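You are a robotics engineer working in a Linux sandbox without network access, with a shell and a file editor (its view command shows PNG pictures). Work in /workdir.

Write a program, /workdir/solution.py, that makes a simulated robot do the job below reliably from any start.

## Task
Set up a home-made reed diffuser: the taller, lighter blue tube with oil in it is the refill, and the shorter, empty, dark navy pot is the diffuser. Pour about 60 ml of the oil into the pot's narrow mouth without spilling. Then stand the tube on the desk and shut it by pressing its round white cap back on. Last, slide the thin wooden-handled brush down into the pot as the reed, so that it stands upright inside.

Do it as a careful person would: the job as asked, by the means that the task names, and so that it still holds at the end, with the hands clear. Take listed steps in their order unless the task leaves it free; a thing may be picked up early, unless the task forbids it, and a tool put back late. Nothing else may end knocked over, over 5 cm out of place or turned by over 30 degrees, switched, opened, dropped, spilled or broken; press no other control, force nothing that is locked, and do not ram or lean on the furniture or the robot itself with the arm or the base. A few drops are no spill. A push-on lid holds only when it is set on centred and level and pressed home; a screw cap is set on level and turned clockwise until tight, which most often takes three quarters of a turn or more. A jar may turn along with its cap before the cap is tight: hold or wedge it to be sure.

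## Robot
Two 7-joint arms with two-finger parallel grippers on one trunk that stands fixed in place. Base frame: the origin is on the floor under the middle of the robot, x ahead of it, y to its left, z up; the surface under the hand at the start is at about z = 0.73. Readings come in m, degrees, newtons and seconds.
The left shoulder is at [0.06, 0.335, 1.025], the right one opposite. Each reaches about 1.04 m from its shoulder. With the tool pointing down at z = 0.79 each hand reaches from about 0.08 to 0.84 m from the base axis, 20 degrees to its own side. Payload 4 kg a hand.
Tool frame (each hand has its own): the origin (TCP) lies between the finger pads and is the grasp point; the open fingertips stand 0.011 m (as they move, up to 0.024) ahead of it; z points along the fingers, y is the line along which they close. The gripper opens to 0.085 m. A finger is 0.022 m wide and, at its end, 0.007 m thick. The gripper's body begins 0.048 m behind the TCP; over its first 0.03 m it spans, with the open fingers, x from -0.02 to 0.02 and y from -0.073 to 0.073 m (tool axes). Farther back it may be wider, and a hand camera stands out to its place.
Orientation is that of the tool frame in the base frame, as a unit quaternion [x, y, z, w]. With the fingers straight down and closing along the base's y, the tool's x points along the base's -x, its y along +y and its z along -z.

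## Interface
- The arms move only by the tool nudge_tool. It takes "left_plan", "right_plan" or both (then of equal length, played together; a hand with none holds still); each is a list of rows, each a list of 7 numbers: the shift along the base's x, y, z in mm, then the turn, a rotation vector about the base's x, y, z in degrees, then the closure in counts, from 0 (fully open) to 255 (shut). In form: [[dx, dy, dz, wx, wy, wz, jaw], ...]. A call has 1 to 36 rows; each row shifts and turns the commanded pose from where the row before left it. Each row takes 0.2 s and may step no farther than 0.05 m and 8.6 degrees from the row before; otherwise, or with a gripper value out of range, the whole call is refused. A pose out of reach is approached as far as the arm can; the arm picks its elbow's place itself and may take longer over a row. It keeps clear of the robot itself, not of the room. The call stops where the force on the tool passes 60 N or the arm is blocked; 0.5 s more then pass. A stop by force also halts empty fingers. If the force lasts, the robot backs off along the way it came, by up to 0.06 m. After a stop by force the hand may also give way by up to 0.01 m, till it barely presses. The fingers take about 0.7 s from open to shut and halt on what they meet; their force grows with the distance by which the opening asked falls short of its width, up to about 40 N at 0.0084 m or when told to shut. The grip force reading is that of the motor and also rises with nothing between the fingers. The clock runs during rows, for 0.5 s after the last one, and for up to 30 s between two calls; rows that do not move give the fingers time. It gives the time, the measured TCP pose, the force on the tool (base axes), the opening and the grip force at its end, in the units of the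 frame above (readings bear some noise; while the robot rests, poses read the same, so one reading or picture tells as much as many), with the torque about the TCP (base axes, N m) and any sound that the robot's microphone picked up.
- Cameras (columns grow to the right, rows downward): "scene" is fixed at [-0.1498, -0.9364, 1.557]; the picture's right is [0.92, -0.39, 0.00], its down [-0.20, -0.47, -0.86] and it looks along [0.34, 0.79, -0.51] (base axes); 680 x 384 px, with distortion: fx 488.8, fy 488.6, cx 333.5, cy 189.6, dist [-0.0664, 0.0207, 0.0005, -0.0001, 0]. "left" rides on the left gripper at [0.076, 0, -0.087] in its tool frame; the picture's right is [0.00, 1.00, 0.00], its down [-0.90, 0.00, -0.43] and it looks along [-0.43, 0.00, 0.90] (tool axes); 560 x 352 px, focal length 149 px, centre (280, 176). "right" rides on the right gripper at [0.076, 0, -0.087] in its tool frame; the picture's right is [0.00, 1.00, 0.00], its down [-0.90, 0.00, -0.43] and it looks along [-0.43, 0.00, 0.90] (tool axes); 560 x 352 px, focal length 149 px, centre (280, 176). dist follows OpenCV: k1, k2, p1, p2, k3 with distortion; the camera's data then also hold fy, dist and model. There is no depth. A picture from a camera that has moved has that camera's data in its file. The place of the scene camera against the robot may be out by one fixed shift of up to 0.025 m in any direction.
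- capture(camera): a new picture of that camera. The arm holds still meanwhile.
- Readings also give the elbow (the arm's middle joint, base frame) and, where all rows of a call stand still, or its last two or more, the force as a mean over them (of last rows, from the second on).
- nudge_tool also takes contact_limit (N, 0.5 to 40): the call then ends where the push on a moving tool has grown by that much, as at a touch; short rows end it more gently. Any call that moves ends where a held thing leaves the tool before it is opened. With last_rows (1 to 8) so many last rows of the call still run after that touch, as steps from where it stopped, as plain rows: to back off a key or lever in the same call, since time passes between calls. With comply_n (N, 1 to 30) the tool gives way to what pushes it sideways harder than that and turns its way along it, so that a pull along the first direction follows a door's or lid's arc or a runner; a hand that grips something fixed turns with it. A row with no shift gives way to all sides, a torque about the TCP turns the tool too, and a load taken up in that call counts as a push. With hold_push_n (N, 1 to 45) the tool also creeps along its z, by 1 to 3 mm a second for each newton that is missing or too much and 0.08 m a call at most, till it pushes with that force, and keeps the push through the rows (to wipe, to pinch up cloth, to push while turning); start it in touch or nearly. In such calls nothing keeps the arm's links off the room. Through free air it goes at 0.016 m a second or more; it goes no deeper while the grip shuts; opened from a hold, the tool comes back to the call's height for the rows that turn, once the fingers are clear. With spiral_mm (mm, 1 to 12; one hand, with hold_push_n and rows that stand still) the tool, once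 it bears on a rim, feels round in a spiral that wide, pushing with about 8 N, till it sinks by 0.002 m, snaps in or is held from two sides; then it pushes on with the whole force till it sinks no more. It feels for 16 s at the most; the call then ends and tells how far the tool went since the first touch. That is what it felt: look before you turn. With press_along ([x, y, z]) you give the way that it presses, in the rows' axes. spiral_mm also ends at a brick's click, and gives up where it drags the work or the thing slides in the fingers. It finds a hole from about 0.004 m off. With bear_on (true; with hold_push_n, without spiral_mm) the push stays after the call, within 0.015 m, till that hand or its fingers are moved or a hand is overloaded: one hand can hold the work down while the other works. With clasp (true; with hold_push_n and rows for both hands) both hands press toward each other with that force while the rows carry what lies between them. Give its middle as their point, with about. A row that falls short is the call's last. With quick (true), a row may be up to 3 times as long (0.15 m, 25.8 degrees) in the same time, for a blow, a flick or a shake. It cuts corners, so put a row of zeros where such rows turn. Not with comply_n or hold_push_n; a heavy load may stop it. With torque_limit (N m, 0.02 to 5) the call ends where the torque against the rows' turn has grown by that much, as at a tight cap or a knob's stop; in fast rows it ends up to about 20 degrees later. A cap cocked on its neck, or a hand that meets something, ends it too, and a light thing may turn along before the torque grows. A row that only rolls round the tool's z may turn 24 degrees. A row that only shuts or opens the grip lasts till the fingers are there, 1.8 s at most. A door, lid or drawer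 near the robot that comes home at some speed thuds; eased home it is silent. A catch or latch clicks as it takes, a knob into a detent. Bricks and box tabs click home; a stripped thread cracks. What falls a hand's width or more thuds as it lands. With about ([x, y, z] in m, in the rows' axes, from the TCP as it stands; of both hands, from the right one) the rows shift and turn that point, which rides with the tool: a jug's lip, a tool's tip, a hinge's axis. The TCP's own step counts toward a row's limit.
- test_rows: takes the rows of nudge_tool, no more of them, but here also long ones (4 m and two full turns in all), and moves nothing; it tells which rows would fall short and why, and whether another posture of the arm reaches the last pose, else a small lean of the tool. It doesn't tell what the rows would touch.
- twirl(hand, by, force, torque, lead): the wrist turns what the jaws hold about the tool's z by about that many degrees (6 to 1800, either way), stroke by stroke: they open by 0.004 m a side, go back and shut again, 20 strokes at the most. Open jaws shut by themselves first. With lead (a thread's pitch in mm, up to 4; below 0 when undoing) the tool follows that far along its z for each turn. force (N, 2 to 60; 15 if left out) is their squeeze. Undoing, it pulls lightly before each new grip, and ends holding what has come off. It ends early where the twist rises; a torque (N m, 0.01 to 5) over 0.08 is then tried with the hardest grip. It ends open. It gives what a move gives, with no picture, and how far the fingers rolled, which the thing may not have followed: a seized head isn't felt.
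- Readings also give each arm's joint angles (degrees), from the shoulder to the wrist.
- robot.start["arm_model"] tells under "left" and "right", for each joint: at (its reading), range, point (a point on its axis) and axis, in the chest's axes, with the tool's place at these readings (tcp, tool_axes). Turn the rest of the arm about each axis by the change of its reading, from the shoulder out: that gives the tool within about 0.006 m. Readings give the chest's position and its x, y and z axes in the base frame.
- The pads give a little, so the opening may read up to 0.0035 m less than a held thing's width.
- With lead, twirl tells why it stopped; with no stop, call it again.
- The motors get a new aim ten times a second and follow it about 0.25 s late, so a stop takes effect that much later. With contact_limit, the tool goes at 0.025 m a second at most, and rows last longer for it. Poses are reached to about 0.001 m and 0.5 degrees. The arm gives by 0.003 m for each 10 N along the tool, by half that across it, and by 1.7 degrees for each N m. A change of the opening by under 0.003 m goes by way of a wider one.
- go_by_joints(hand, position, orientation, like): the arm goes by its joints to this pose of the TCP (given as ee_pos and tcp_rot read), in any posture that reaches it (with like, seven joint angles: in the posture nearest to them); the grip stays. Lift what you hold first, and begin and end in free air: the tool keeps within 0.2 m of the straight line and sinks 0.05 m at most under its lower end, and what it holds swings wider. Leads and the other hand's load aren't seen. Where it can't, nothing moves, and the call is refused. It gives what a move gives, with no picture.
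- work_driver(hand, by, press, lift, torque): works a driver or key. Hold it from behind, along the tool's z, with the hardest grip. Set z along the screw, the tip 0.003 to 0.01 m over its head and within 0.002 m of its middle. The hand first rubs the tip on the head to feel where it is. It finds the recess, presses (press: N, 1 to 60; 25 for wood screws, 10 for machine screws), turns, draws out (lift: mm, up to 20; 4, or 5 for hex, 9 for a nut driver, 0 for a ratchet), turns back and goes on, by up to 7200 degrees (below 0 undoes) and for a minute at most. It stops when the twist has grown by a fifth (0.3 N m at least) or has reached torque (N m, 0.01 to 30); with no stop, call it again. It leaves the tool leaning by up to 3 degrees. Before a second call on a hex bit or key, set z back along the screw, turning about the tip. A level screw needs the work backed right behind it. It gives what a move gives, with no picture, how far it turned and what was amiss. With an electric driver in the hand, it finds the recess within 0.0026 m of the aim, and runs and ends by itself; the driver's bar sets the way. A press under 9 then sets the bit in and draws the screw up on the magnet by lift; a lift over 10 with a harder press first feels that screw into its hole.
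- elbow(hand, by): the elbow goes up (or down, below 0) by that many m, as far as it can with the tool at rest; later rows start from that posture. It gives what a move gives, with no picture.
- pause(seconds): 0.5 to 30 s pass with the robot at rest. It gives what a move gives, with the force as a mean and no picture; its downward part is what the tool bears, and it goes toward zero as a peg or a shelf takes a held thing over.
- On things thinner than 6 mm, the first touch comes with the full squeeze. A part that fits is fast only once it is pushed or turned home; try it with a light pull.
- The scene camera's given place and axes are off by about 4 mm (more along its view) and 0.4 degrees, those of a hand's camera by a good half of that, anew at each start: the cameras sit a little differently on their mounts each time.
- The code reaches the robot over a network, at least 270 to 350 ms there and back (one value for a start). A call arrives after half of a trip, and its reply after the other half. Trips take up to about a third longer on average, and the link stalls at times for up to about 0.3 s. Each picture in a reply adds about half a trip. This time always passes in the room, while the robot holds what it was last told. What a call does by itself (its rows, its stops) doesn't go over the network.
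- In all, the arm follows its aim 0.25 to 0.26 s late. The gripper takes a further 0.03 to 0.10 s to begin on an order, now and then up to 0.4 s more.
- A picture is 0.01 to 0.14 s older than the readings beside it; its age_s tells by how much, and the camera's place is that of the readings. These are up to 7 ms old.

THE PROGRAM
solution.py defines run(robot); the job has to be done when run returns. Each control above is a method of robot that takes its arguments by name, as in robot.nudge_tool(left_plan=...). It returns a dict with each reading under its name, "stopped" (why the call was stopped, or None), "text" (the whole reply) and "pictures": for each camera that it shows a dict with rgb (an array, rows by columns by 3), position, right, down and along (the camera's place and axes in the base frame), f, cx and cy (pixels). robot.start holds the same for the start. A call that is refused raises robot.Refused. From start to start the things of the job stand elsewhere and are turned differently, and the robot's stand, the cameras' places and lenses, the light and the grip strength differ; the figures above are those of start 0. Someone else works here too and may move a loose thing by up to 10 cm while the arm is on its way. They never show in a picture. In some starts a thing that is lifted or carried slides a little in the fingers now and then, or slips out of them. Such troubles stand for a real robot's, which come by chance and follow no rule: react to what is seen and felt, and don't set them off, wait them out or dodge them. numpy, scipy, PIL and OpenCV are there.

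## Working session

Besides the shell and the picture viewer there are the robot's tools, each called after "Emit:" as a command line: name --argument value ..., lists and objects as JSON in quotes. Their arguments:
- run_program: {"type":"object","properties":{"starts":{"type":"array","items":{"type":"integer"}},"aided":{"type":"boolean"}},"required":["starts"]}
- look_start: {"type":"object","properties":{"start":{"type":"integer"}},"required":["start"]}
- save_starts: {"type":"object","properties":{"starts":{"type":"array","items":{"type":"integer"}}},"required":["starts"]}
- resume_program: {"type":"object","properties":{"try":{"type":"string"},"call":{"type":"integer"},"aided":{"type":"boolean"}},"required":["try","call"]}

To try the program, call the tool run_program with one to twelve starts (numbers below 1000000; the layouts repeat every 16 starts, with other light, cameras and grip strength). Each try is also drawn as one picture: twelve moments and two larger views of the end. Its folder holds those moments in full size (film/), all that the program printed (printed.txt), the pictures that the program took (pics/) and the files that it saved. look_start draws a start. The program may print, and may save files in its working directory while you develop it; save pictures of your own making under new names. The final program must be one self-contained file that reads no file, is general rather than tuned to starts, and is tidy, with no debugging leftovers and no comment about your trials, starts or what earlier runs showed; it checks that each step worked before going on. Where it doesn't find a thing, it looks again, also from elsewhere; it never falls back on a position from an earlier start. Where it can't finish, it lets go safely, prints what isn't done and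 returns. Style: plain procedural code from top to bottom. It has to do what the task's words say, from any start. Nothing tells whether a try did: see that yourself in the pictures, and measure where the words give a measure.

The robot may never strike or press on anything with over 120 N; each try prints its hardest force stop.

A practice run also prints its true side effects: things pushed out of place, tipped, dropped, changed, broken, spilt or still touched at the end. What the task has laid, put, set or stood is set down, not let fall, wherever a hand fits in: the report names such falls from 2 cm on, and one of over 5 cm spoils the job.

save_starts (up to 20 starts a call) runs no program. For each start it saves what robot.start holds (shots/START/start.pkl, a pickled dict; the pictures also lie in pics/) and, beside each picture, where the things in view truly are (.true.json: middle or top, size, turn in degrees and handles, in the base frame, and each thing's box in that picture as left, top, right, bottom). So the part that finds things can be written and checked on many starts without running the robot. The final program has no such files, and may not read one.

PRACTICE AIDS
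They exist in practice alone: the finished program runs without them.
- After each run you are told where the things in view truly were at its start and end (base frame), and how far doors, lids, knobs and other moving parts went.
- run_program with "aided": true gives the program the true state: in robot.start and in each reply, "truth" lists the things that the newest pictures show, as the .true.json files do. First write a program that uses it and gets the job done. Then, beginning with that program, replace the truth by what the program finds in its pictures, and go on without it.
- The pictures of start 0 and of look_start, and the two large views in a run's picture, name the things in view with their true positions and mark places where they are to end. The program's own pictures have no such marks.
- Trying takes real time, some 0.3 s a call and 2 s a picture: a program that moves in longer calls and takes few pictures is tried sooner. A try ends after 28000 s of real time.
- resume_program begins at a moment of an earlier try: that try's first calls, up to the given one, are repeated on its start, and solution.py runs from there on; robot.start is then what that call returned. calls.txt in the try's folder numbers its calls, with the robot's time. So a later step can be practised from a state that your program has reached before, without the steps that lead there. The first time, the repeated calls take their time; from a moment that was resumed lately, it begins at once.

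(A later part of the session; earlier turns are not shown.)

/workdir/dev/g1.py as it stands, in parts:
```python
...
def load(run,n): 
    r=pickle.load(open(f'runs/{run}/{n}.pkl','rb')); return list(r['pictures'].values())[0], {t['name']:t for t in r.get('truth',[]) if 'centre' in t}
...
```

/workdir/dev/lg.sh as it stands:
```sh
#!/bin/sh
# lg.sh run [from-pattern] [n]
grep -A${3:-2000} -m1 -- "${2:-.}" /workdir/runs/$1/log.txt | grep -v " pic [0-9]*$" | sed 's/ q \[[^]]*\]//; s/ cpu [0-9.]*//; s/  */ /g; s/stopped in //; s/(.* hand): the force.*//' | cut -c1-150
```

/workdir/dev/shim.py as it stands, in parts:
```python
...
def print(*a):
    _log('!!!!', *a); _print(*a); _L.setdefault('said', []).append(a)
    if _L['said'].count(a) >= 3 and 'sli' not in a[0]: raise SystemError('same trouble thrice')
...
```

View /workdir/runs/017_start2/film.png

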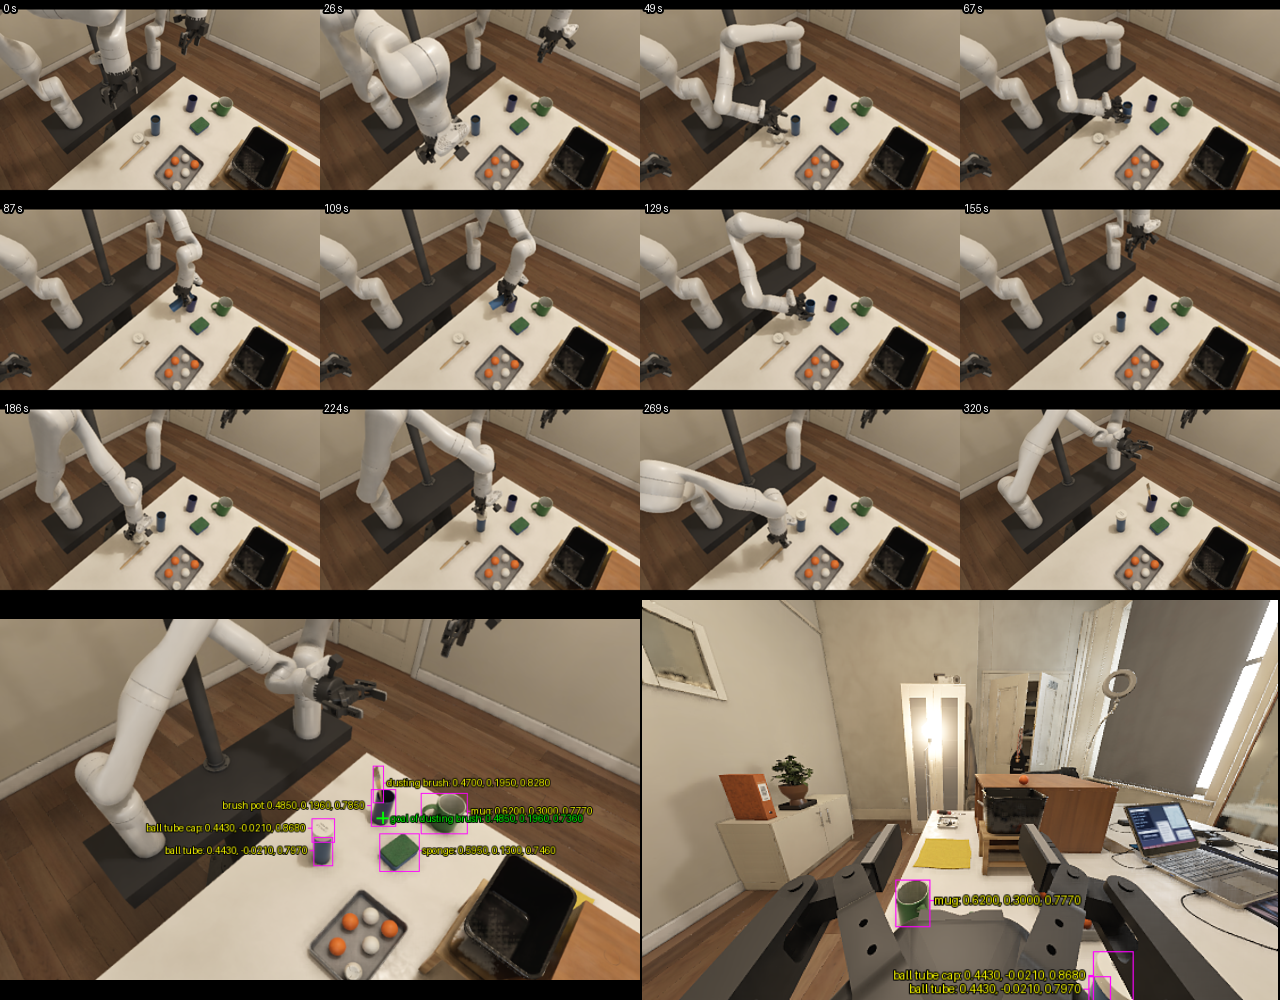

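```bash
cd /workdir && for s in 2 0 5 19; do echo == $s; grep -h "OIL\|!!!!" runs/017_start$s/log.txt | head -14; done; ls runs/017_start19
```

```text
== 2
     OIL tube 151.63011163073136
     OIL pot None
     OIL tube 96.54614431088687
== 0
     OIL tube 152.0558757656065
     OIL pot 56.282233923412896
     OIL tube 103.23104470209437
== 5
     OIL tube 152.05173303080215
!!!! While pouring the oil and standing the tube on the desk, the pot is not where it was.
!!!! While pouring the oil and standing the tube on the desk, the tube has slid too far in the fingers.
!!!! While getting clear, the tube has slid too far in the fingers.
     OIL pot 61.10644349480937
     OIL tube 93.98144826855214
!!!! While standing the brush in the pot, the brush has slipped in the fingers.
== 19
     OIL tube 152.25459921913017
     OIL pot 53.97381122452825
     OIL tube 99.0694090500037
     OIL pot 58.97161633940349
     OIL tube 91.77193954500495
!!!! While standing the brush in the pot, the hand was stopped on its way.
!!!! While getting clear, the brush has slipped in the fingers.
!!!! While standing the brush in the pot, the brush has slipped in the fingers.
!!!! While getting clear, the brush has slipped in the fingers.
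!!!! While getting clear, the brush did not meet the desk.
!!!! While standing the brush in the pot, the brush has slipped in the fingers.
!!!! While getting clear, the brush has slipped in the fingers.
!!!! While standing the brush in the pot, the brush has slipped in the fingers.
!!!! While getting clear, the brush has slipped in the fingers.
calls.txt
film
film.png
fits.pkl
log.txt
pics
printed.txt
s1.pkl
s10.pkl
s100.pkl
s101.pkl
s102.pkl
s103.pkl
s104.pkl
s105.pkl
s106.pkl
s107.pkl
s108.pkl
s109.pkl
s11.pkl
s110.pkl
s111.pkl
s112.pkl
s113.pkl
s114.pkl
s115.pkl
s12.pkl
s13.pkl
s14.pkl
s15.pkl
s16.pkl
s17.pkl
s18.pkl
s19.pkl
s2.pkl
s20.pkl
s21.pkl
s22.pkl
s23.pkl
s24.pkl
s25.pkl
s26.pkl
s27.pkl
s28.pkl
s29.pkl
s3.pkl
s30.pkl
s31.pkl
s32.pkl
s33.pkl
s34.pkl
s35.pkl
s36.pkl
s37.pkl
s38.pkl
s39.pkl
s4.pkl
s40.pkl
s41.pkl
s42.pkl
s43.pkl
s44.pkl
s45.pkl
s46.pkl
s47.pkl
s48.pkl
s49.pkl
s5.pkl
s50.pkl
s51.pkl
s52.pkl
s53.pkl
s54.pkl
s55.pkl
s56.pkl
s57.pkl
s58.pkl
s59.pkl
s6.pkl
s60.pkl
s61.pkl
s62.pkl
s63.pkl
s64.pkl
s65.pkl
s66.pkl
s67.pkl
s68.pkl
s69.pkl
s7.pkl
s70.pkl
s71.pkl
s72.pkl
s73.pkl
s74.pkl
s75.pkl
s76.pkl
s77.pkl
s78.pkl
s79.pkl
s8.pkl
s80.pkl
s81.pkl
s82.pkl
s83.pkl
s84.pkl
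s85.pkl
s86.pkl
s87.pkl
s88.pkl
s89.pkl
s9.pkl
s90.pkl
s91.pkl
s92.pkl
s93.pkl
s94.pkl
s95.pkl
s96.pkl
s97.pkl
s98.pkl
s99.pkl
solution.py
```

```bash
cd /workdir && grep -n "search brush\|WAY" runs/017_start2/log.txt | tail -8; tail -62 runs/017_start2/log.txt | grep -v " pic [0-9]*$" | sed 's/ q \[[^]]*\]//; s/ cpu [0-9.]*//; s/  */ /g; s/stopped in //; s/(.* hand): the force.*//' | cut -c1-170
```

```text
141:     search brush [ 456.5 -224.5] [89.6] 0.95 TRUE [0.45, -0.222, 0.734] tilt 89
142:  WAY 0.56 (room 0.15) right [ 23.   10.5  -5.3  84.8   1.   84.7 -28.3] {'heading': 0.0, 'pitch': 90.0} cpu 0.3
143:  WAY 0.62 (room 0.16) right [ 19.4  10.8  -9.7  84.7   1.8  84.7 150.9] {'heading': -180.0, 'pitch': 90.0} cpu 0.3
200:     search brush [ 452.5 -220. ] [90.] 0.95 TRUE [0.45, -0.222, 0.734] tilt 89
201:  WAY 2.31 (room 0.48) right [-22.1  29.8 -73.4  77.9  28.5  92.5  42.4] {'heading': 0.0, 'pitch': 90.0} cpu 0.7
202:  WAY 3.79 (room 2.30) right [-15.4  31.1 -71.5  75.6  32.5  97.   38.8] {'heading': 0.0, 'pitch': 95.0} cpu 0.7
209:     search brush [ 450.  -216.5] [90.] 0.93 TRUE [0.45, -0.222, 0.734] tilt 89
212:     search brush [ 451.  -217.5] [88.9] 0.81 TRUE [0.45, -0.222, 0.734] tilt 89
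 c94 t226 nudge r [441.5 -23.3 911.7 -0.3 90.3] w0.0 F [0.4, -0.3, 0.5] 
 c95 t227 nudge r [443.9 -21.3 927.8 0.2 90.2] w0.0 F [1.0, 0.4, -0.8] 
 c96 t229 nudge r [443.9 -21.3 927.7 0.2 90.2] w74.7 F [-0.08, -0.1, -0.09] 
 c97 t232 nudge r [ 443.3 -22.6 1099.4 0.2 90.2] w74.7 F [-0.7, -0.2, 0.6] 
 c98 t234 nudge r [ 443.2 -22.7 1099.9 0.2 90.2] w85.0 F [0.0, 0.01, -0.02] 
 c99 t236 go_by r [ 359.5 -170.2 1100. 0.1 89.8] w85.0 F [0.1, 0.2, -0.6] 
 c101 t241 go_by l [ 360. 169.4 1100.3 -0. 89.9] w85.1 F [-0.2, -0.7, -0.1] 
 c103 t244 go_by l [ 540. 299.9 1100.5 0.3 90. ] w85.1 F [0.1, -0.3, -1.2] 
 c105 t247 go_by r [ 540.8 -300.6 1100.4 -0.2 89.9] w85.0 F [-0.4, -0.2, -0.2] 
 search tube [459. 2.] [] 0.39 TRUE [0.443, -0.021, 0.797] tilt 0
 search pot [490. 192.] [] 0.91 TRUE [0.485, 0.196, 0.785] tilt 0
 search brush [ 452.5 -220. ] [90.] 0.95 TRUE [0.45, -0.222, 0.734] tilt 89
 WAY 2.31 (room 0.48) right [-22.1 29.8 -73.4 77.9 28.5 92.5 42.4] {'heading': 0.0, 'pitch': 90.0}
 WAY 3.79 (room 2.30) right [-15.4 31.1 -71.5 75.6 32.5 97. 38.8] {'heading': 0.0, 'pitch': 95.0}
 c107 t253 go_by l [ 399.6 580.9 1099.9 0.2 89.9] w85.1 F [-0.2, 0.5, -0.3] 
 c108 t257 go_by r [ 453. -180. 1099.7 89.8 89.9] w85.0 F [-0.4, 0.6, -0.6] 
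 test_rows every row is in reach
 c110 t259 nudge r [ 452.9 -180. 1100. 89.8 89.9] w38.6 F [0.06, 0.0, -0.12] 
 c111 t262 nudge r [ 451.6 -179.6 924.2 89.8 89.9] w38.6 F [0.2, -0.8, 0.5] 
 search brush [ 450. -216.5] [90.] 0.93 TRUE [0.45, -0.222, 0.734] tilt 89
 c113 t269 nudge r [ 450.5 -177. 812.3 89.8 89.9] w38.6 F [-0.7, -0.1, -0.4] 
 search brush [ 451. -217.5] [88.9] 0.81 TRUE [0.45, -0.222, 0.734] tilt 89
 c115 t273 nudge r [ 451.9 -177. 763.3 88.9 90.1] w38.6 F [0.6, 0.4, -0.2] 
 c116 t276 nudge r [ 451.5 -177.5 752.5 88.9 90.1] w38.6 F [0.4, -0.1, 0.2] STOP row 12 
 c117 t277 nudge r [ 451.6 -177.7 753.7 88.9 90.1] w38.6 F [0.4, -0.9, -0.1] 
 c118 t279 nudge r [ 452.1 -178.3 754.2 88.9 90.1] w16.6 F [-0.55, 0.27, 0.64] 
 fit45 pic39 [-0.5 -0.8 1.8 0.2] sup 0.77
 load brush [-39.7 0.4 17.4] pitch 89.9 sunk -1.8 tilt 0.2 at [ 451.8 -218. 736.9] TRUE [0.451, -0.222, 0.734] tilt 90
 c120 t282 nudge r [ 452.2 -177.1 785.7 88.9 90.1] w16.6 F [0.0, 0.7, -0.7] 
 fit46 pic40 [-1.5 -0.1 -3.6 -0.4] sup 0.80
 load brush [-41.2 0.5 21. ] pitch 90.2 sunk 3.6 tilt -0.2 at [ 452. -218.4 764.8] TRUE [0.452, -0.221, 0.765] tilt 90
 c122 t284 nudge r [ 450.5 -176.8 924.9 88.9 90.1] w16.6 F [-0.6, -0.8, -0.3] 
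 c123 t289 nudge r [415.2 191.4 925.3 0.3 90.1] w16.6 F [-0.6, 0.3, -0.2] 
 fit47 pic41 [-0.3 0.8 7.1 5.5] sup 0.85
 load brush [-41.5 -0.4 13.9] pitch 84.8 sunk -3.5 tilt 5.3 at [373.7 191.5 911.5] TRUE [0.371, 0.191, 0.905] tilt 90
 fit48 pic41 [-3.5 4. -0.2 0. ] sup 1.00
 top pot [486.5 196. 839.8] TRUE [0.485, 0.196, 0.785] tilt 0
 c125 t295 nudge r [ 468.2 195.7 1049.1 0. -5.3] w16.6 F [-0.7, -0.1, -1.1] 
 fit49 pic42 [-0.3 0. -6.6 -4.9] sup 0.77
 load brush [-42.4 -0.4 20.4] pitch 89.7 sunk 3.1 tilt -95.0 at [ 492.4 196.1 1008.7] TRUE [0.493, 0.196, 1.007] tilt 6
 c127 t304 nudge r [466.2 196.4 896.5 -0.1 -0.2] w16.6 F [-0.1, -0.5, 0.5] 
 fit50 pic43 [ 0.1 -0.1 4.6 4.2] sup 0.84
 load brush [-42.3 -0.3 15.9] pitch 85.6 sunk -1.5 tilt -85.7 at [482.2 196.9 854.3] TRUE [0.487, 0.196, 0.853] tilt 1
 c129 t306 nudge r [446.5 195.4 885. 0.1 -9.6] w16.6 F [0.3, 0.2, -0.2] 
 c130 t310 nudge r [446.2 195.7 872.5 -0. -9.7] w16.6 F [0.4, 0.1, 1.1] STOP row 13 
 c132 t312 nudge r [446.2 195.7 872.5 0.1 -9.6] w39.2 F [0.17, 0.09, 0.16] 
 c133 t314 nudge r [392.9 195.4 863.8 0.1 -9.6] w39.2 F [-0.5, 0.5, -0.1] 
 c134 t317 nudge r [ 391.6 195. 1100.6 0.1 -9.6] w39.2 F [-0.6, -0.6, 0.4] 
 c135 t319 nudge r [ 391.7 194.9 1100.4 -0. -9.6] w85.1 F [-0.24, 0.18, 0.42] 
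```

```bash
cd /workdir && grep -n -B32 -A22 -m1 "hand was stopped" runs/017_start19/log.txt | grep -v " pic [0-9]*$" | sed 's/ q \[[^]]*\]//; s/ cpu [0-9.]*//; s/  */ /g; s/stopped in //; s/(.* hand): the force.*//' | cut -c1-170
```

```text
271- search brush [ 400. -219.] [90.] 0.97 TRUE [0.4, -0.222, 0.734] tilt 89
272- c135 t336 nudge r [ 399.4 -165.6 810.5 89.9 99.8] w39.8 F [-0.9, 0.9, 0.6] 
274- search brush [ 400.5 -221.5] [89.6] 0.92 TRUE [0.4, -0.222, 0.734] tilt 89
275- c137 t340 nudge r [ 401.1 -177.9 763.2 90. 99.7] w39.8 F [0.8, -0.2, -0.2] 
276- c138 t343 nudge r [ 400.9 -177.6 754.2 89.9 99.7] w39.8 F [0.5, -0.4, 0.3] STOP row 10 
277- c139 t344 nudge r [ 400.4 -178.1 755.7 90. 99.7] w39.8 F [-0.6, -0.4, 0.4] 
278- c140 t346 nudge r [ 400.4 -178.1 755.8 90. 99.9] w16.8 F [0.37, 0.19, 0.21] 
280- fit69 pic48 [2.3 0. 5. 3.7] sup 0.81
281- load brush [-37.7 0.1 22.6] pitch 96.2 sunk -5.0 tilt 3.7 at [ 400.5 -219.2 740. ] TRUE [0.4, -0.222, 0.734] tilt 89
282- c142 t349 nudge r [ 401.8 -178.2 787.5 89.9 99.7] w16.8 F [0.4, 0.1, -0.2] 
284- fit70 pic49 [ 0.9 -0.4 0.3 -0.7] sup 0.77
285- load brush [-36.9 0.4 22.2] pitch 96.9 sunk -0.3 tilt 2.9 at [ 402.2 -218.3 771.9] TRUE [0.402, -0.222, 0.766] tilt 89
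286- c144 t352 nudge r [ 401.5 -166.6 926.7 89.9 99.7] w16.8 F [-0.1, 0.1, 0.1] 
287- c145 t356 nudge r [319.9 192.4 924. 0.5 90.3] w16.8 F [0.1, 0.7, -0.5] 
289- fit71 pic50 [0.2 0.9 3. 1.3] sup 0.88
290- load brush [-37.1 -0.4 19.2] pitch 95.6 sunk -3.3 tilt -5.2 at [282.7 192.5 905. ] TRUE [0.28, 0.192, 0.895] tilt 80
291- fit72 pic50 [-2.8 2.9 3.1 0. ] sup 1.00
292- top pot [395.2 195.9 843.1] TRUE [0.393, 0.196, 0.785] tilt 0
293- c147 t362 nudge r [ 380.8 195.3 1050.4 0.1 5.7] w16.0 F [0.4, -0.8, 0.3] 
295- fit73 pic51 [-0.6 0. 2.3 1.4] sup 0.67
296- load brush [-37.8 -0.4 17. ] pitch 94.2 sunk -5.6 tilt -88.5 at [ 393.9 196.2 1011.1] TRUE [0.404, 0.196, 1.008] tilt 5
297- c149 t371 nudge r [380.9 194.7 892.2 0.1 3.9] w16.0 F [-0.1, -0.3, -1.2] 
299- fit74 pic52 [ 7.8 0.4 -16. -11.2] sup 0.74
300- load brush [-28.9 -0.9 32.3] pitch 105.4 sunk 10.4 tilt -101.5 at [411.2 195.6 861.2] TRUE [0.404, 0.195, 0.85] tilt 5
301- c151 t375 nudge r [351.6 195.2 879. -0.2 10.4] w16.0 F [0.9, 0.0, -1.3] STOP row 7 
302:!!!! While standing the brush in the pot, the hand was stopped on its way.
304- fit75 pic53 [ 0.8 -0.7 2.8 1.5] sup 0.57
305-!!!! While getting clear, the brush has slipped in the fingers.
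306- c153 t380 nudge r [ 350.8 194.4 1078.7 -0.2 10.6] w8.4 F [0.1, -0.5, -0.5] 
307- c154 t386 nudge r [ 393.6 -128.9 1080.8 76.6 91.2] w8.4 F [-0.2, -1.0, -0.8] 
308- c155 t392 nudge r [ 401.9 -183.9 782.6 90.1 105.8] w8.4 F [-0.3, -1.1, -0.8] 
309- c156 t396 nudge r [ 401.5 -185.2 756.5 90.1 105.8] w8.4 F [0.3, -0.9, -0.2] STOP row 16 
310- c157 t398 nudge r [ 401.5 -185.2 756.5 90.1 105.8] w39.9 F [-0.1, -0.12, -0.04] 
311- c158 t400 nudge r [ 401.2 -170.2 809.1 90.1 105.6] w39.9 F [-0.2, 0.0, 0.7] 
312- c159 t404 nudge r [ 401.5 -170.1 1100.7 90.1 105.6] w39.9 F [-0.6, -0.3, -0.6] 
313- c160 t406 nudge r [ 401.4 -170.2 1100.2 90.1 105.8] w85.1 F [0.07, 0.05, -0.02] 
314- c161 t411 go_by r [ 359.8 -170.4 1099.5 -0.2 90.3] w85.1 F [-0.2, 0.0, -0.6] 
316- c163 t416 go_by l [ 360. 170.2 1100.5 0.1 90. ] w85.1 F [0.5, -0.2, 1.4] 
318- c165 t419 go_by l [ 539.9 300.3 1100. -0.1 90. ] w85.1 F [0.4, -0.6, -0.6] 
320- c167 t422 go_by r [ 540.1 -300.4 1100.4 0.1 90.2] w85.1 F [0.0, -0.7, -0.6] 
322- search tube [503.5 -10.5] [] 0.38 TRUE [0.492, -0.045, 0.797] tilt 0
323- search pot [397. 193.] [] 0.93 TRUE [0.392, 0.196, 0.785] tilt 0
324- search brush [ 402.5 -232. ] [90.] 0.55 TRUE [0.401, -0.232, 0.738] tilt 89
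```

```bash
cd /workdir
cat > /tmp/a.py <<'E'
import pickle,glob,re,sys
for run in ['017_start2','017_start0','017_start5']:
    fs=sorted(glob.glob(f'/workdir/runs/{run}/s*.pkl'),key=lambda f:int(re.findall(r's(\d+)\.pkl',f)[0]))
    for f in fs[-4:]:
        d=pickle.load(open(f,'rb'))
        print(run,f.split('/')[-1],d['now']['time_s'],[ {k:v for k,v in t.items() if k in('centre','tilt')} for t in d['truth'] if t['name']=='dusting brush'])
E
python /tmp/a.py; cat dev/ov.py; for s in 0 5; do tail -32 runs/017_start$s/log.txt | grep -v " pic [0-9]*$" | sed 's/ q \[[^]]*\]//; s/ cpu [0-9.]*//; s/  */ /g; s/stopped in //; s/(.* hand): the force.*//' | cut -c1-170 | tail -18; done; grep -B14 "brush has slipped" runs/017_start5/log.txt | sed 's/ q \[[^]]*\]//; s/ cpu [0-9.]*//; s/  */ /g' | cut -c1-150
```

```text
017_start2 s42.pkl 295.4 [{'centre': [0.493, 0.196, 1.007], 'tilt': 6}]
017_start2 s43.pkl 303.8 [{'centre': [0.487, 0.196, 0.853], 'tilt': 1}]
017_start2 s44.pkl 309.9 [{'centre': [0.474, 0.196, 0.833], 'tilt': 10}]
017_start2 s45.pkl 319.2 [{'centre': [0.47, 0.195, 0.828], 'tilt': 22}]
017_start0 s48.pkl 336.5 [{'centre': [0.303, 0.356, 1.007], 'tilt': 1}]
017_start0 s49.pkl 345.0 [{'centre': [0.302, 0.362, 0.852], 'tilt': 4}]
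017_start0 s50.pkl 350.5 [{'centre': [0.303, 0.343, 0.834], 'tilt': 5}]
017_start0 s51.pkl 359.7 [{'centre': [0.301, 0.337, 0.832], 'tilt': 11}]
017_start5 s72.pkl 538.5 [{'centre': [0.52, 0.007, 1.008], 'tilt': 7}]
017_start5 s73.pkl 547.0 [{'centre': [0.522, 0.021, 0.854], 'tilt': 4}]
017_start5 s74.pkl 552.3 [{'centre': [0.519, 0.0, 0.834], 'tilt': 1}]
017_start5 s75.pkl 561.6 [{'centre': [0.517, 0.031, 0.828], 'tilt': 21}]
import sys,pickle; sys.path.insert(0,'dev')
from sol import *
np.set_printoptions(precision=1,suppress=True,linewidth=200)
def lp(run,n):
    r=pickle.load(open(f'runs/{run}/{n if isinstance(n,str) else "s%d"%n}.pkl','rb'));h=r['hand'];d=r['now']
    p=prepare(r['pictures'][h],np.array(d[h+'_ee_pos']),Rotation.from_quat(d[h+'_tcp_rot']).as_matrix());p.raw=r['pictures'][h]['rgb'];p.T={t['name']:t for t in r.get('truth') or [] if 'centre' in t};p.now=d;p.hand=h;return p
def tile(p,uv,label,size=380,half=None):
    c=(uv.min(0)+uv.max(0))/2;h=half or int(max(np.ptp(uv,axis=0).max()*.8,40));k=size/(2*h)
    M=np.array([[k,0,size/2-k*c[0]],[0,k,size/2-k*c[1]]]);im=cv2.warpAffine((255*(p.raw[...,::-1]/255)**.7).astype(np.uint8),M,(size,size),flags=cv2.INTER_CUBIC)
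    for u in uv: cv2.circle(im,tuple(np.round(M@[*u,1]).astype(int)),1,(0,0,255),-1)
    cv2.putText(im,label,(3,14),0,.5,(0,200,0),2);return im
def sheet(T,cols=4):
    T=T+[T[0]*0]*(-len(T)%cols);cv2.imwrite('dev/v.png',np.vstack([np.hstack(T[i:i+cols]) for i in range(0,len(T),cols)]))
def drawn(p,o,origin,axes,v): return project(p,origin+(v[:3]+o[0]@Rotation.from_rotvec([0,v[3],0],degrees=True).as_matrix().T)@axes.T)
if __name__=='__main__':
    T=[]
    for a in sys.argv[1:]:
        if '_' in a: run=a;F=pickle.load(open(f'runs/{run}/fits.pkl','rb'));continue
        if a[0]=='p': T.append(tile(lp(run,int(a[1:])),np.array([[280.,190]]),f'{run} {a}',half=110));continue
        n,o,origin,axes,lee,(v,s)=F[int(a)];p=lp(run,n);T.append(tile(p,drawn(p,o,origin,axes,v),f'{run} fit{a} pic{n} {s:.2f}'))
    sheet(T)
 c135 t326 nudge r [ 402.1 -172.4 925.5 90. 95.1] w16.8 F [0.9, 0.8, -0.2] 
 c136 t330 nudge r [304.7 278. 923.8 90.2 89.8] w16.8 F [-0.6, 0.0, -0.2] 
 fit59 pic47 [-1.8 -0.5 -8.1 -4.8] sup 0.70
 load brush [-40.6 1.7 25.1] pitch 94.5 sunk 5.1 tilt -4.7 at [306.5 237.5 898.5] TRUE [0.305, 0.236, 0.898] tilt 84
 fit60 pic47 [ 4.8 1.9 1.9 -0. ] sup 1.00
 top pot [303.6 357.8 841.9] TRUE [0.303, 0.355, 0.785] tilt 0
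 c138 t336 nudge r [ 302.9 334.8 1050.9 90. 4.7] w16.8 F [0.1, 0.2, -0.5] 
 fit61 pic48 [0.3 0.8 6.3 3.2] sup 0.72
 load brush [-40.8 0.9 18.8] pitch 91.3 sunk -1.2 tilt -86.6 at [ 303.6 350.2 1008.7] TRUE [0.303, 0.356, 1.007] tilt 1
 c140 t345 nudge r [302.6 339.6 894.8 90.1 1.1] w16.5 F [-0.9, 0.2, -0.9] 
 fit62 pic49 [ 1.5 -0.2 -2.2 -4.1] sup 0.76
 load brush [-39.2 1.1 21. ] pitch 95.4 sunk 1.1 tilt -94.2 at [303.6 359.8 855.2] TRUE [0.302, 0.362, 0.852] tilt 4
 c142 t348 nudge r [302.2 320.1 884.7 90.1 0.7] w16.5 F [-0.2, 0.9, 0.3] 
 c143 t350 nudge r [302.6 320.7 876. 90.1 0.6] w16.5 F [-0.3, 0.0, 0.5] STOP row 11 
 c145 t353 nudge r [302.5 320.7 876. 90. 0.6] w39.9 F [0.0, -0.02, 0.12] 
 c146 t355 nudge r [302.9 264.5 876.1 90. 0.6] w39.9 F [0.2, 0.5, -0.2] 
 c147 t358 nudge r [ 303.2 266.1 1100.7 90.1 0.6] w39.9 F [0.2, -0.4, -0.2] 
 c148 t360 nudge r [ 303.4 266.1 1100.8 90. 0.6] w85.5 F [-0.16, 0.04, 0.11] 
 c216 t530 nudge r [ 397.8 -171.2 925.3 89.4 94.8] w16.9 F [0.6, 0.1, 0.8] 
 c217 t532 nudge r [520.9 -57.1 924.6 89.8 90.1] w16.9 F [0.6, -0.4, 0.5] 
 fit71 pic71 [-3. 0.3 -0.8 3.1] sup 0.65
 load brush [-49.1 -2. 34.6] pitch 88.7 sunk 8.8 tilt 1.4 at [ 518.8 -106.3 890.1] TRUE [0.522, -0.101, 0.9] tilt 85
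 fit72 pic71 [-2.5 2.2 0.3 0. ] sup 1.00
 top pot [517.7 16. 840.3] TRUE [0.52, 0.017, 0.785] tilt 0
 c219 t538 nudge r [ 519. -19.2 1050.8 89.9 -1.3] w16.9 F [-0.3, 0.2, -0.4] 
 fit73 pic72 [ 4.5 0.8 14.9 -2.7] sup 0.78
 load brush [-44.3 -2.8 19.8] pitch 91.4 sunk -6.1 tilt -92.7 at [ 516.4 1.6 1007. ] TRUE [0.52, 0.007, 1.008] tilt 7
 c221 t547 nudge r [520.8 -3. 897.8 89.9 1.5] w16.9 F [0.0, -0.4, -0.4] 
 fit74 pic73 [ 6.6 -1.5 -3.2 -10.1] sup 0.81
 load brush [-37.6 -1.3 22.8] pitch 101.5 sunk -2.9 tilt -100.0 at [519.2 18.9 859.6] TRUE [0.522, 0.021, 0.854] tilt 4
 c223 t550 nudge r [519.5 -19.9 885.8 90.4 6.5] w16.9 F [0.1, -0.3, -0.4] 
 c224 t552 nudge r [518.5 -20.3 880. 90.4 6.2] w16.9 F [-0.8, 0.3, 0.7] STOP row 9 
 c226 t555 nudge r [518.5 -20.3 880. 90.4 6.2] w39.7 F [-0.15, 0.15, 0.02] 
 c227 t557 nudge r [519.9 -74.9 887.1 90.3 6.4] w39.7 F [0.1, -0.3, 0.2] 
 c228 t560 nudge r [ 519.8 -75.4 1099.1 90.2 6.5] w39.7 F [0.3, -0.3, 0.0] 
 c229 t562 nudge r [ 519.7 -75.2 1099. 90.3 6.4] w84.9 F [-0.14, 0.0, 0.0] 
 test_rows every row is in reach
 c175 t428 nudge r [ 400.6 -173. 1099.8 89.9 94.9] w39.5 F [-0.07, 0.08, -0.11] 
 c176 t431 nudge r [ 400.2 -170.9 924.6 89.9 95. ] w39.5 F [0.3, -0.4, 0.2] 
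 pic 59
 search brush [ 397. -220.5] [89.6] 0.96 TRUE [0.4, -0.222, 0.734] tilt 89
 c178 t438 nudge r [ 397.3 -174.8 811.6 89.9 95. ] w39.5 F [-0.1, 0.0, 0.2] 
 pic 60
 search brush [ 397.5 -220. ] [89.6] 0.90 TRUE [0.4, -0.222, 0.734] tilt 89
 c180 t441 nudge r [ 397.8 -177.7 762.9 89.9 94.9] w39.5 F [-0.6, 0.4, 0.2] 
 c181 t444 nudge r [ 398.1 -177.8 753.4 89.9 94.9] w39.5 F [0.3, -0.4, 1.0] STOP stopped in row 11 (right hand): the force on the tool changed by as m
 c182 t446 nudge r [ 397.6 -177.9 755.7 89.9 94.9] w39.5 F [0.1, 0.0, 0.7] 
 c183 t448 nudge r [ 397.6 -177.9 755.7 89.9 94.9] w16.6 F [0.09, 0.1, 0.05] 
 pic 61
 fit67 pic61 [-1.6 0.8 1.4 0.8] sup 0.60
!!!! While standing the brush in the pot, the brush has slipped in the fingers.
```

```bash
cd /workdir && python dev/ov.py 017_start2 p41 p42 p43 p44
```

```text
(no output)
```

View /workdir/dev/v.png

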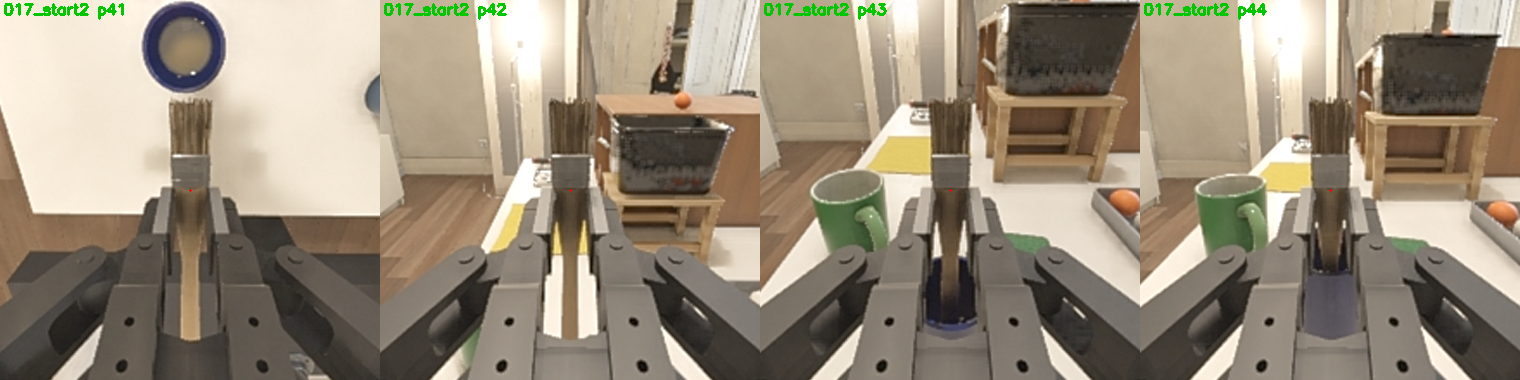

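```bash
cd /workdir && for s in 2 0 5 19; do echo == $s; grep -B1 "OIL" runs/017_start$s/log.txt | grep -v "^--" | sed 's/ cpu [0-9.]*//; s/  */ /g' | paste - -; done; dev/lg.sh 017_start0 "OIL tube" 88 | grep -v "fit[0-9]" | cut -c1-140
```

```text
== 2
 fit4 pic8 [-0. -0. 49.9 0. ] sup 0.97	 OIL tube 151.63011163073136
 fit29 pic18 [-0. -0. -5.5 0. ] sup 0.45	 OIL pot None
 fit32 pic19 [ 0. 0. 10.2 0. ] sup 0.82	 OIL tube 96.54614431088687
== 0
 fit4 pic8 [-0. 0. 50.3 0. ] sup 0.99	 OIL tube 152.0558757656065
 fit35 pic21 [ -0. -0. -11.6 0. ] sup 0.83	 OIL pot 56.282233923412896
 fit38 pic22 [ 0. -0. 15. -0.] sup 0.67	 OIL tube 103.23104470209437
== 5
 fit4 pic8 [-0. -0. 50.2 0. ] sup 0.99	 OIL tube 152.05173303080215
 fit53 pic41 [-0. 0. -8.6 0. ] sup 0.79	 OIL pot 61.10644349480937
 fit56 pic42 [ 0. -0. 8.3 -0. ] sup 0.90	 OIL tube 93.98144826855214
== 19
 fit4 pic8 [-0. 0. 50.4 0. ] sup 0.85	 OIL tube 152.25459921913017
 fit31 pic19 [ -0. 0. -13.1 0. ] sup 0.96	 OIL pot 53.97381122452825
 fit34 pic20 [ 0. 0. 12. -0.] sup 0.86	 OIL tube 99.0694090500037
 fit51 pic26 [-0. -0. -9.9 0. ] sup 0.98	 OIL pot 58.97161633940349
 fit54 pic27 [ 0. 0. 6.7 -0. ] sup 0.78	 OIL tube 91.77193954500495
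 OIL tube 152.0558757656065
 c21 t64 nudge l [438.9 -68.6 850.8 45.1 30.1] w48.3 F [-0.1, -0.9, -1.4] 
 load tube [ 54.1 0.4 -32.4] pitch 30.0 sunk -0.1 tilt 0.1 at [438.4 -69.3 913.9] TRUE [0.44, -0.068, 0.845] tilt 0
 c23 t66 nudge l [438.4 -68.2 848.2 45.2 30.2] w48.3 F [-0.4, 0.6, -3.1] 
 load tube [ 53.9 0.4 -32.9] pitch 30.1 sunk -0.2 tilt 0.1 at [437.6 -69.3 911.4] TRUE [0.439, -0.068, 0.842] tilt 0
 c25 t71 nudge l [413.3 -4.4 848.6 54. 30. ] w48.3 F [1.1, 0.0, -2.0] 
 load tube [ 54. 0.4 -32.4] pitch 30.2 sunk -0.0 tilt -0.1 at [413.3 -5.7 911.6] TRUE [0.414, -0.004, 0.843] tilt 0
 c27 t76 nudge l [385.2 59.8 849.2 62.6 30.1] w48.3 F [-0.2, -0.6, -1.3] 
 load tube [ 54. 0. -32.7] pitch 30.0 sunk -0.2 tilt 0.2 at [384.5 58.9 912.3] TRUE [0.385, 0.061, 0.843] tilt 0
 c29 t81 nudge l [359.7 123.3 849. 72. 29.9] w48.3 F [0.4, 0.0, -1.9] 
 load tube [ 54. 0.4 -32.4] pitch 30.0 sunk 0.1 tilt -0.1 at [359.6 122.1 911.9] TRUE [0.36, 0.124, 0.843] tilt 0
 c31 t86 nudge l [331.4 188.7 849.3 80.9 30.2] w48.3 F [-0.2, -0.2, -1.7] 
 load tube [ 53.7 0.6 -32.5] pitch 30.3 sunk 0.2 tilt -0.2 at [331.7 187.5 912.1] TRUE [0.332, 0.19, 0.843] tilt 0
 c33 t91 nudge l [305.4 251.9 848.3 90.3 30.4] w48.3 F [-0.2, 0.5, -1.8] 
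 load tube [ 53.7 -0. -33.1] pitch 30.2 sunk -0.1 tilt 0.2 at [305.7 250.5 911.4] TRUE [0.305, 0.253, 0.842] tilt 0
 c35 t95 nudge l [306.1 252.4 851.9 90.1 54.8] w48.3 F [0.7, -0.1, -1.4] 
 load tube [ 53.8 0.1 -32.5] pitch 29.9 sunk 0.1 tilt 24.9 at [306. 277.6 909.5] TRUE [0.306, 0.251, 0.846] tilt 25
 top pot [303.2 363.6 826.9] TRUE [0.303, 0.355, 0.785] tilt 0
 c37 t99 nudge l [302.4 305.5 835.6 90. 64.3] w48.2 F [0.0, 0.3, -1.6] 
 load tube [ 52.7 -0.3 -32.5] pitch 30.8 sunk 1.1 tilt 33.5 at [302.2 338.9 887.7] TRUE [0.302, 0.303, 0.829] tilt 33
 top pot [303.5 367.5 838.1] TRUE [0.303, 0.361, 0.787] tilt 6
 c39 t106 nudge l [304.5 298.5 848.6 89.8 88.7] w48.2 F [0.0, -0.9, 2.0] 
 load tube [ 52.7 0.3 -32.3] pitch 30.9 sunk 1.2 tilt 57.8 at [304.9 350.5 882.1] TRUE [0.305, 0.293, 0.844] tilt 58
 top pot [302.2 361.5 843.4] TRUE [0.303, 0.358, 0.786] tilt 3
 c41 t113 nudge l [302.1 291. 857.9 90.3 97.8] w48.2 F [0.0, 0.2, -1.3] 
 load tube [ 53.2 0.1 -32.2] pitch 31.0 sunk 0.8 tilt 66.8 at [301.9 348.1 882.6] TRUE [0.302, 0.285, 0.854] tilt 67
 top pot [302.8 356.2 842.4] TRUE [0.303, 0.355, 0.785] tilt 0
 c43 t120 nudge l [302.5 286.6 861.3 89.9 101.8] w48.2 F [0.6, -0.4, -1.2] 
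 load tube [ 52.7 -0.4 -32.2] pitch 31.3 sunk 1.3 tilt 70.6 at [302.2 344.8 882. ] TRUE [0.302, 0.28, 0.858] tilt 71
 top pot [302.7 356.1 842.4] TRUE [0.303, 0.355, 0.785] tilt 0
 c45 t123 nudge l [303.2 286.1 861.8 89.8 102.2] w48.2 F [0.7, 0.9, -1.3] 
 c46 t128 pause l [303.3 286.1 861.8 89.8 102.2] w48.2 F [0.1, 0.09, -1.48] 
 c47 t132 nudge l [302.8 297.2 852.8 90. 65.9] w48.2 F [0.3, 0.1, -1.5] 
 c48 t135 pause l [302.7 297.3 852.9 90. 66. ] w48.2 F [-0.03, 0.03, -1.1] 
 c49 t137 nudge l [303.4 278.3 853.7 90. 62.7] w48.2 F [-0.5, 0.1, -1.6] 
 c51 t142 nudge l [303.5 256.1 850.8 90. 31.5] w48.2 F [0.0, -0.3, -1.2] 
 top pot [302.8 354.3 842.3] TRUE [0.303, 0.355, 0.785] tilt 0
 OIL pot 56.282233923412896
 load tube [ 49.7 -0.4 -36.3] pitch 34.9 sunk 1.6 tilt -3.4 at [303. 251.1 912.2] TRUE [0.303, 0.258, 0.843] tilt 4
 OIL tube 103.23104470209437
 c53 t144 nudge l [302.6 252.6 850.7 90.1 34.9] w48.2 F [0.0, -0.2, -1.5] 
```

```bash
cd /workdir && for s in 2 0 5 19; do echo == $s; grep -B1 "top pot" runs/017_start$s/log.txt | grep -v "^--" | sed 's/ cpu [0-9.]*//; s/  */ /g' | paste - -; done; grep -B8 "pot is not where" runs/017_start5/log.txt | cut -c1-150
```

```text
== 2
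 fit15 pic13 [ 0.6 6.1 4.7 -0. ] sup 0.95	 top pot [484.6 195.9 844.7] TRUE [0.485, 0.196, 0.785] tilt 0
 fit18 pic14 [ 1.4 0.1 -0.4 -0. ] sup 0.64	 top pot [485. 197.2 844.3] TRUE [0.485, 0.196, 0.785] tilt 0
 fit21 pic15 [ 1.8 0.1 -1. 0. ] sup 0.96	 top pot [485.6 198.9 843.3] TRUE [0.485, 0.196, 0.785] tilt 0
 fit24 pic16 [ 0.4 -0. -0.6 0. ] sup 1.00	 top pot [485.8 199.2 842.7] TRUE [0.485, 0.196, 0.785] tilt 0
 fit27 pic17 [-0.1 0. -0.3 -0. ] sup 1.00	 top pot [485.7 199.2 842.4] TRUE [0.485, 0.196, 0.785] tilt 0
 fit28 pic18 [-2.6 -0.2 2.1 -0. ] sup 0.93	 top pot [484.9 196.7 844.4] TRUE [0.485, 0.196, 0.785] tilt 0
 fit48 pic41 [-3.5 4. -0.2 0. ] sup 1.00	 top pot [486.5 196. 839.8] TRUE [0.485, 0.196, 0.785] tilt 0
== 0
 fit21 pic16 [ 12.6 2.8 -13.1 -0. ] sup 1.00	 top pot [303.2 363.6 826.9] TRUE [0.303, 0.355, 0.785] tilt 0
 fit24 pic17 [ 3.9 -0.4 11.2 -0. ] sup 0.64	 top pot [303.5 367.5 838.1] TRUE [0.303, 0.361, 0.787] tilt 6
 fit27 pic18 [-6. 1.4 5.3 0. ] sup 0.89	 top pot [302.2 361.5 843.4] TRUE [0.303, 0.358, 0.786] tilt 3
 fit30 pic19 [-5.3 -0.6 -1. -0. ] sup 0.93	 top pot [302.8 356.2 842.4] TRUE [0.303, 0.355, 0.785] tilt 0
 fit33 pic20 [-0.1 0.1 -0. -0. ] sup 1.00	 top pot [302.7 356.1 842.4] TRUE [0.303, 0.355, 0.785] tilt 0
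 fit34 pic21 [-1.9 -0.1 -0.1 0. ] sup 0.96	 top pot [302.8 354.3 842.3] TRUE [0.303, 0.355, 0.785] tilt 0
 fit60 pic47 [ 4.8 1.9 1.9 -0. ] sup 1.00	 top pot [303.6 357.8 841.9] TRUE [0.303, 0.355, 0.785] tilt 0
== 5
 fit13 pic12 [-0.8 1.2 -0.3 0. ] sup 0.91	 top pot [520.1 18.8 839.7] TRUE [0.52, 0.017, 0.785] tilt 0
 fit39 pic36 [-2. -1.4 0.9 0. ] sup 0.94	 top pot [518.6 17.5 840.9] TRUE [0.52, 0.017, 0.785] tilt 0
 fit42 pic37 [ 0.3 0.1 0.3 -0. ] sup 0.68	 top pot [518.9 17.4 841.2] TRUE [0.52, 0.017, 0.785] tilt 0
 fit45 pic38 [ 0.4 -0. -0.5 0. ] sup 0.96	 top pot [519.2 17.3 840.7] TRUE [0.52, 0.017, 0.785] tilt 0
 fit48 pic39 [ 0.1 -0.2 0. -0. ] sup 1.00	 top pot [519.3 17.1 840.7] TRUE [0.52, 0.017, 0.785] tilt 0
 fit51 pic40 [ 0.1 0.2 -0.1 -0. ] sup 1.00	 top pot [519.5 17.2 840.5] TRUE [0.52, 0.017, 0.785] tilt 0
 fit52 pic41 [-0.3 0.1 -0. 0. ] sup 0.99	 top pot [519.3 17.4 840.5] TRUE [0.52, 0.017, 0.785] tilt 0
 fit72 pic71 [-2.5 2.2 0.3 0. ] sup 1.00	 top pot [517.7 16. 840.3] TRUE [0.52, 0.017, 0.785] tilt 0
== 19
 fit17 pic14 [ 1. 4. -4. 0.] sup 0.99	 top pot [394.1 195. 836. ] TRUE [0.393, 0.196, 0.785] tilt 0
 fit20 pic15 [-0.5 -0.1 0.9 -0. ] sup 0.81	 top pot [394.2 194.5 836.9] TRUE [0.393, 0.196, 0.785] tilt 0
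 fit23 pic16 [-0.9 -0.1 0.8 0. ] sup 1.00	 top pot [394.2 193.6 837.7] TRUE [0.393, 0.196, 0.785] tilt 0
 fit26 pic17 [-0.3 -0. 0.3 0. ] sup 1.00	 top pot [394.2 193.3 838. ] TRUE [0.393, 0.196, 0.785] tilt 0
 fit29 pic18 [-0. -0. 0.1 -0. ] sup 1.00	 top pot [394.3 193.3 838.1] TRUE [0.393, 0.196, 0.785] tilt 0
 fit30 pic19 [ 0.9 0.4 -1.5 0. ] sup 1.00	 top pot [394. 194.2 836.6] TRUE [0.393, 0.196, 0.785] tilt 0
 fit37 pic21 [ 0.3 4. -3.6 0. ] sup 0.98	 top pot [394.1 194.3 836.4] TRUE [0.393, 0.196, 0.785] tilt 0
 fit40 pic22 [ 0. -0.1 0.5 -0. ] sup 0.78	 top pot [394.2 194.3 836.9] TRUE [0.393, 0.196, 0.785] tilt 0
 fit43 pic23 [-0.7 -0.1 1. 0. ] sup 1.00	 top pot [394.2 193.5 837.8] TRUE [0.393, 0.196, 0.785] tilt 0
 fit46 pic24 [-0. -0.1 0.1 -0. ] sup 1.00	 top pot [394.3 193.5 837.9] TRUE [0.393, 0.196, 0.785] tilt 0
 fit49 pic25 [-0.2 0.2 0.1 -0. ] sup 1.00	 top pot [394.1 193.3 838. ] TRUE [0.393, 0.196, 0.785] tilt 0
 fit50 pic26 [ 1.3 0.1 -1.4 0. ] sup 1.00	 top pot [394.2 194.6 836.6] TRUE [0.393, 0.196, 0.785] tilt 0
 fit72 pic50 [-2.8 2.9 3.1 0. ] sup 1.00	 top pot [395.2 195.9 843.1] TRUE [0.393, 0.196, 0.785] tilt 0
     top pot [520.1  18.8 839.7] TRUE [0.52, 0.017, 0.785] tilt 0
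  c28 t73 nudge l [479.3 -24.5 849.5  45.   64.6] w48.0 F [0.0, 0.5, -1.8] q [66, 47, 22, 81, 11, 57, -102]  
  pic 13
     fit14 pic13 [-0.4  0.   0.5  0.1] sup 0.86 cpu 0.2
     fit15 pic13 [ 2.   0.2 17.4 -8.1] sup 0.40 cpu 0.2
     load tube [ 55.  -1. -32.] pitch 29.9 sunk -0.7 tilt 34.7 at [504.1   1.6 902. ] TRUE [0.476, -0.028, 0.847] tilt 35
     fit16 pic13 [  4.9  -2.1 -11.8  -0. ] sup 0.54 cpu 0.1
  c30 t78 nudge l [449.9 -52.1 848.1  45.   30.2] w48.0 F [0.1, 0.4, -2.0] q [87, 67, 35, 71, 24, 74, -121]  
!!!! While pouring the oil and standing the tube on the desk, the pot is not where it was.
```

```bash
cd /workdir && python dev/ov.py 017_start0 21 24 35 38 017_start2 15 18 29 32 017_start5 13 16 53 56
```

```text
(no output)
```

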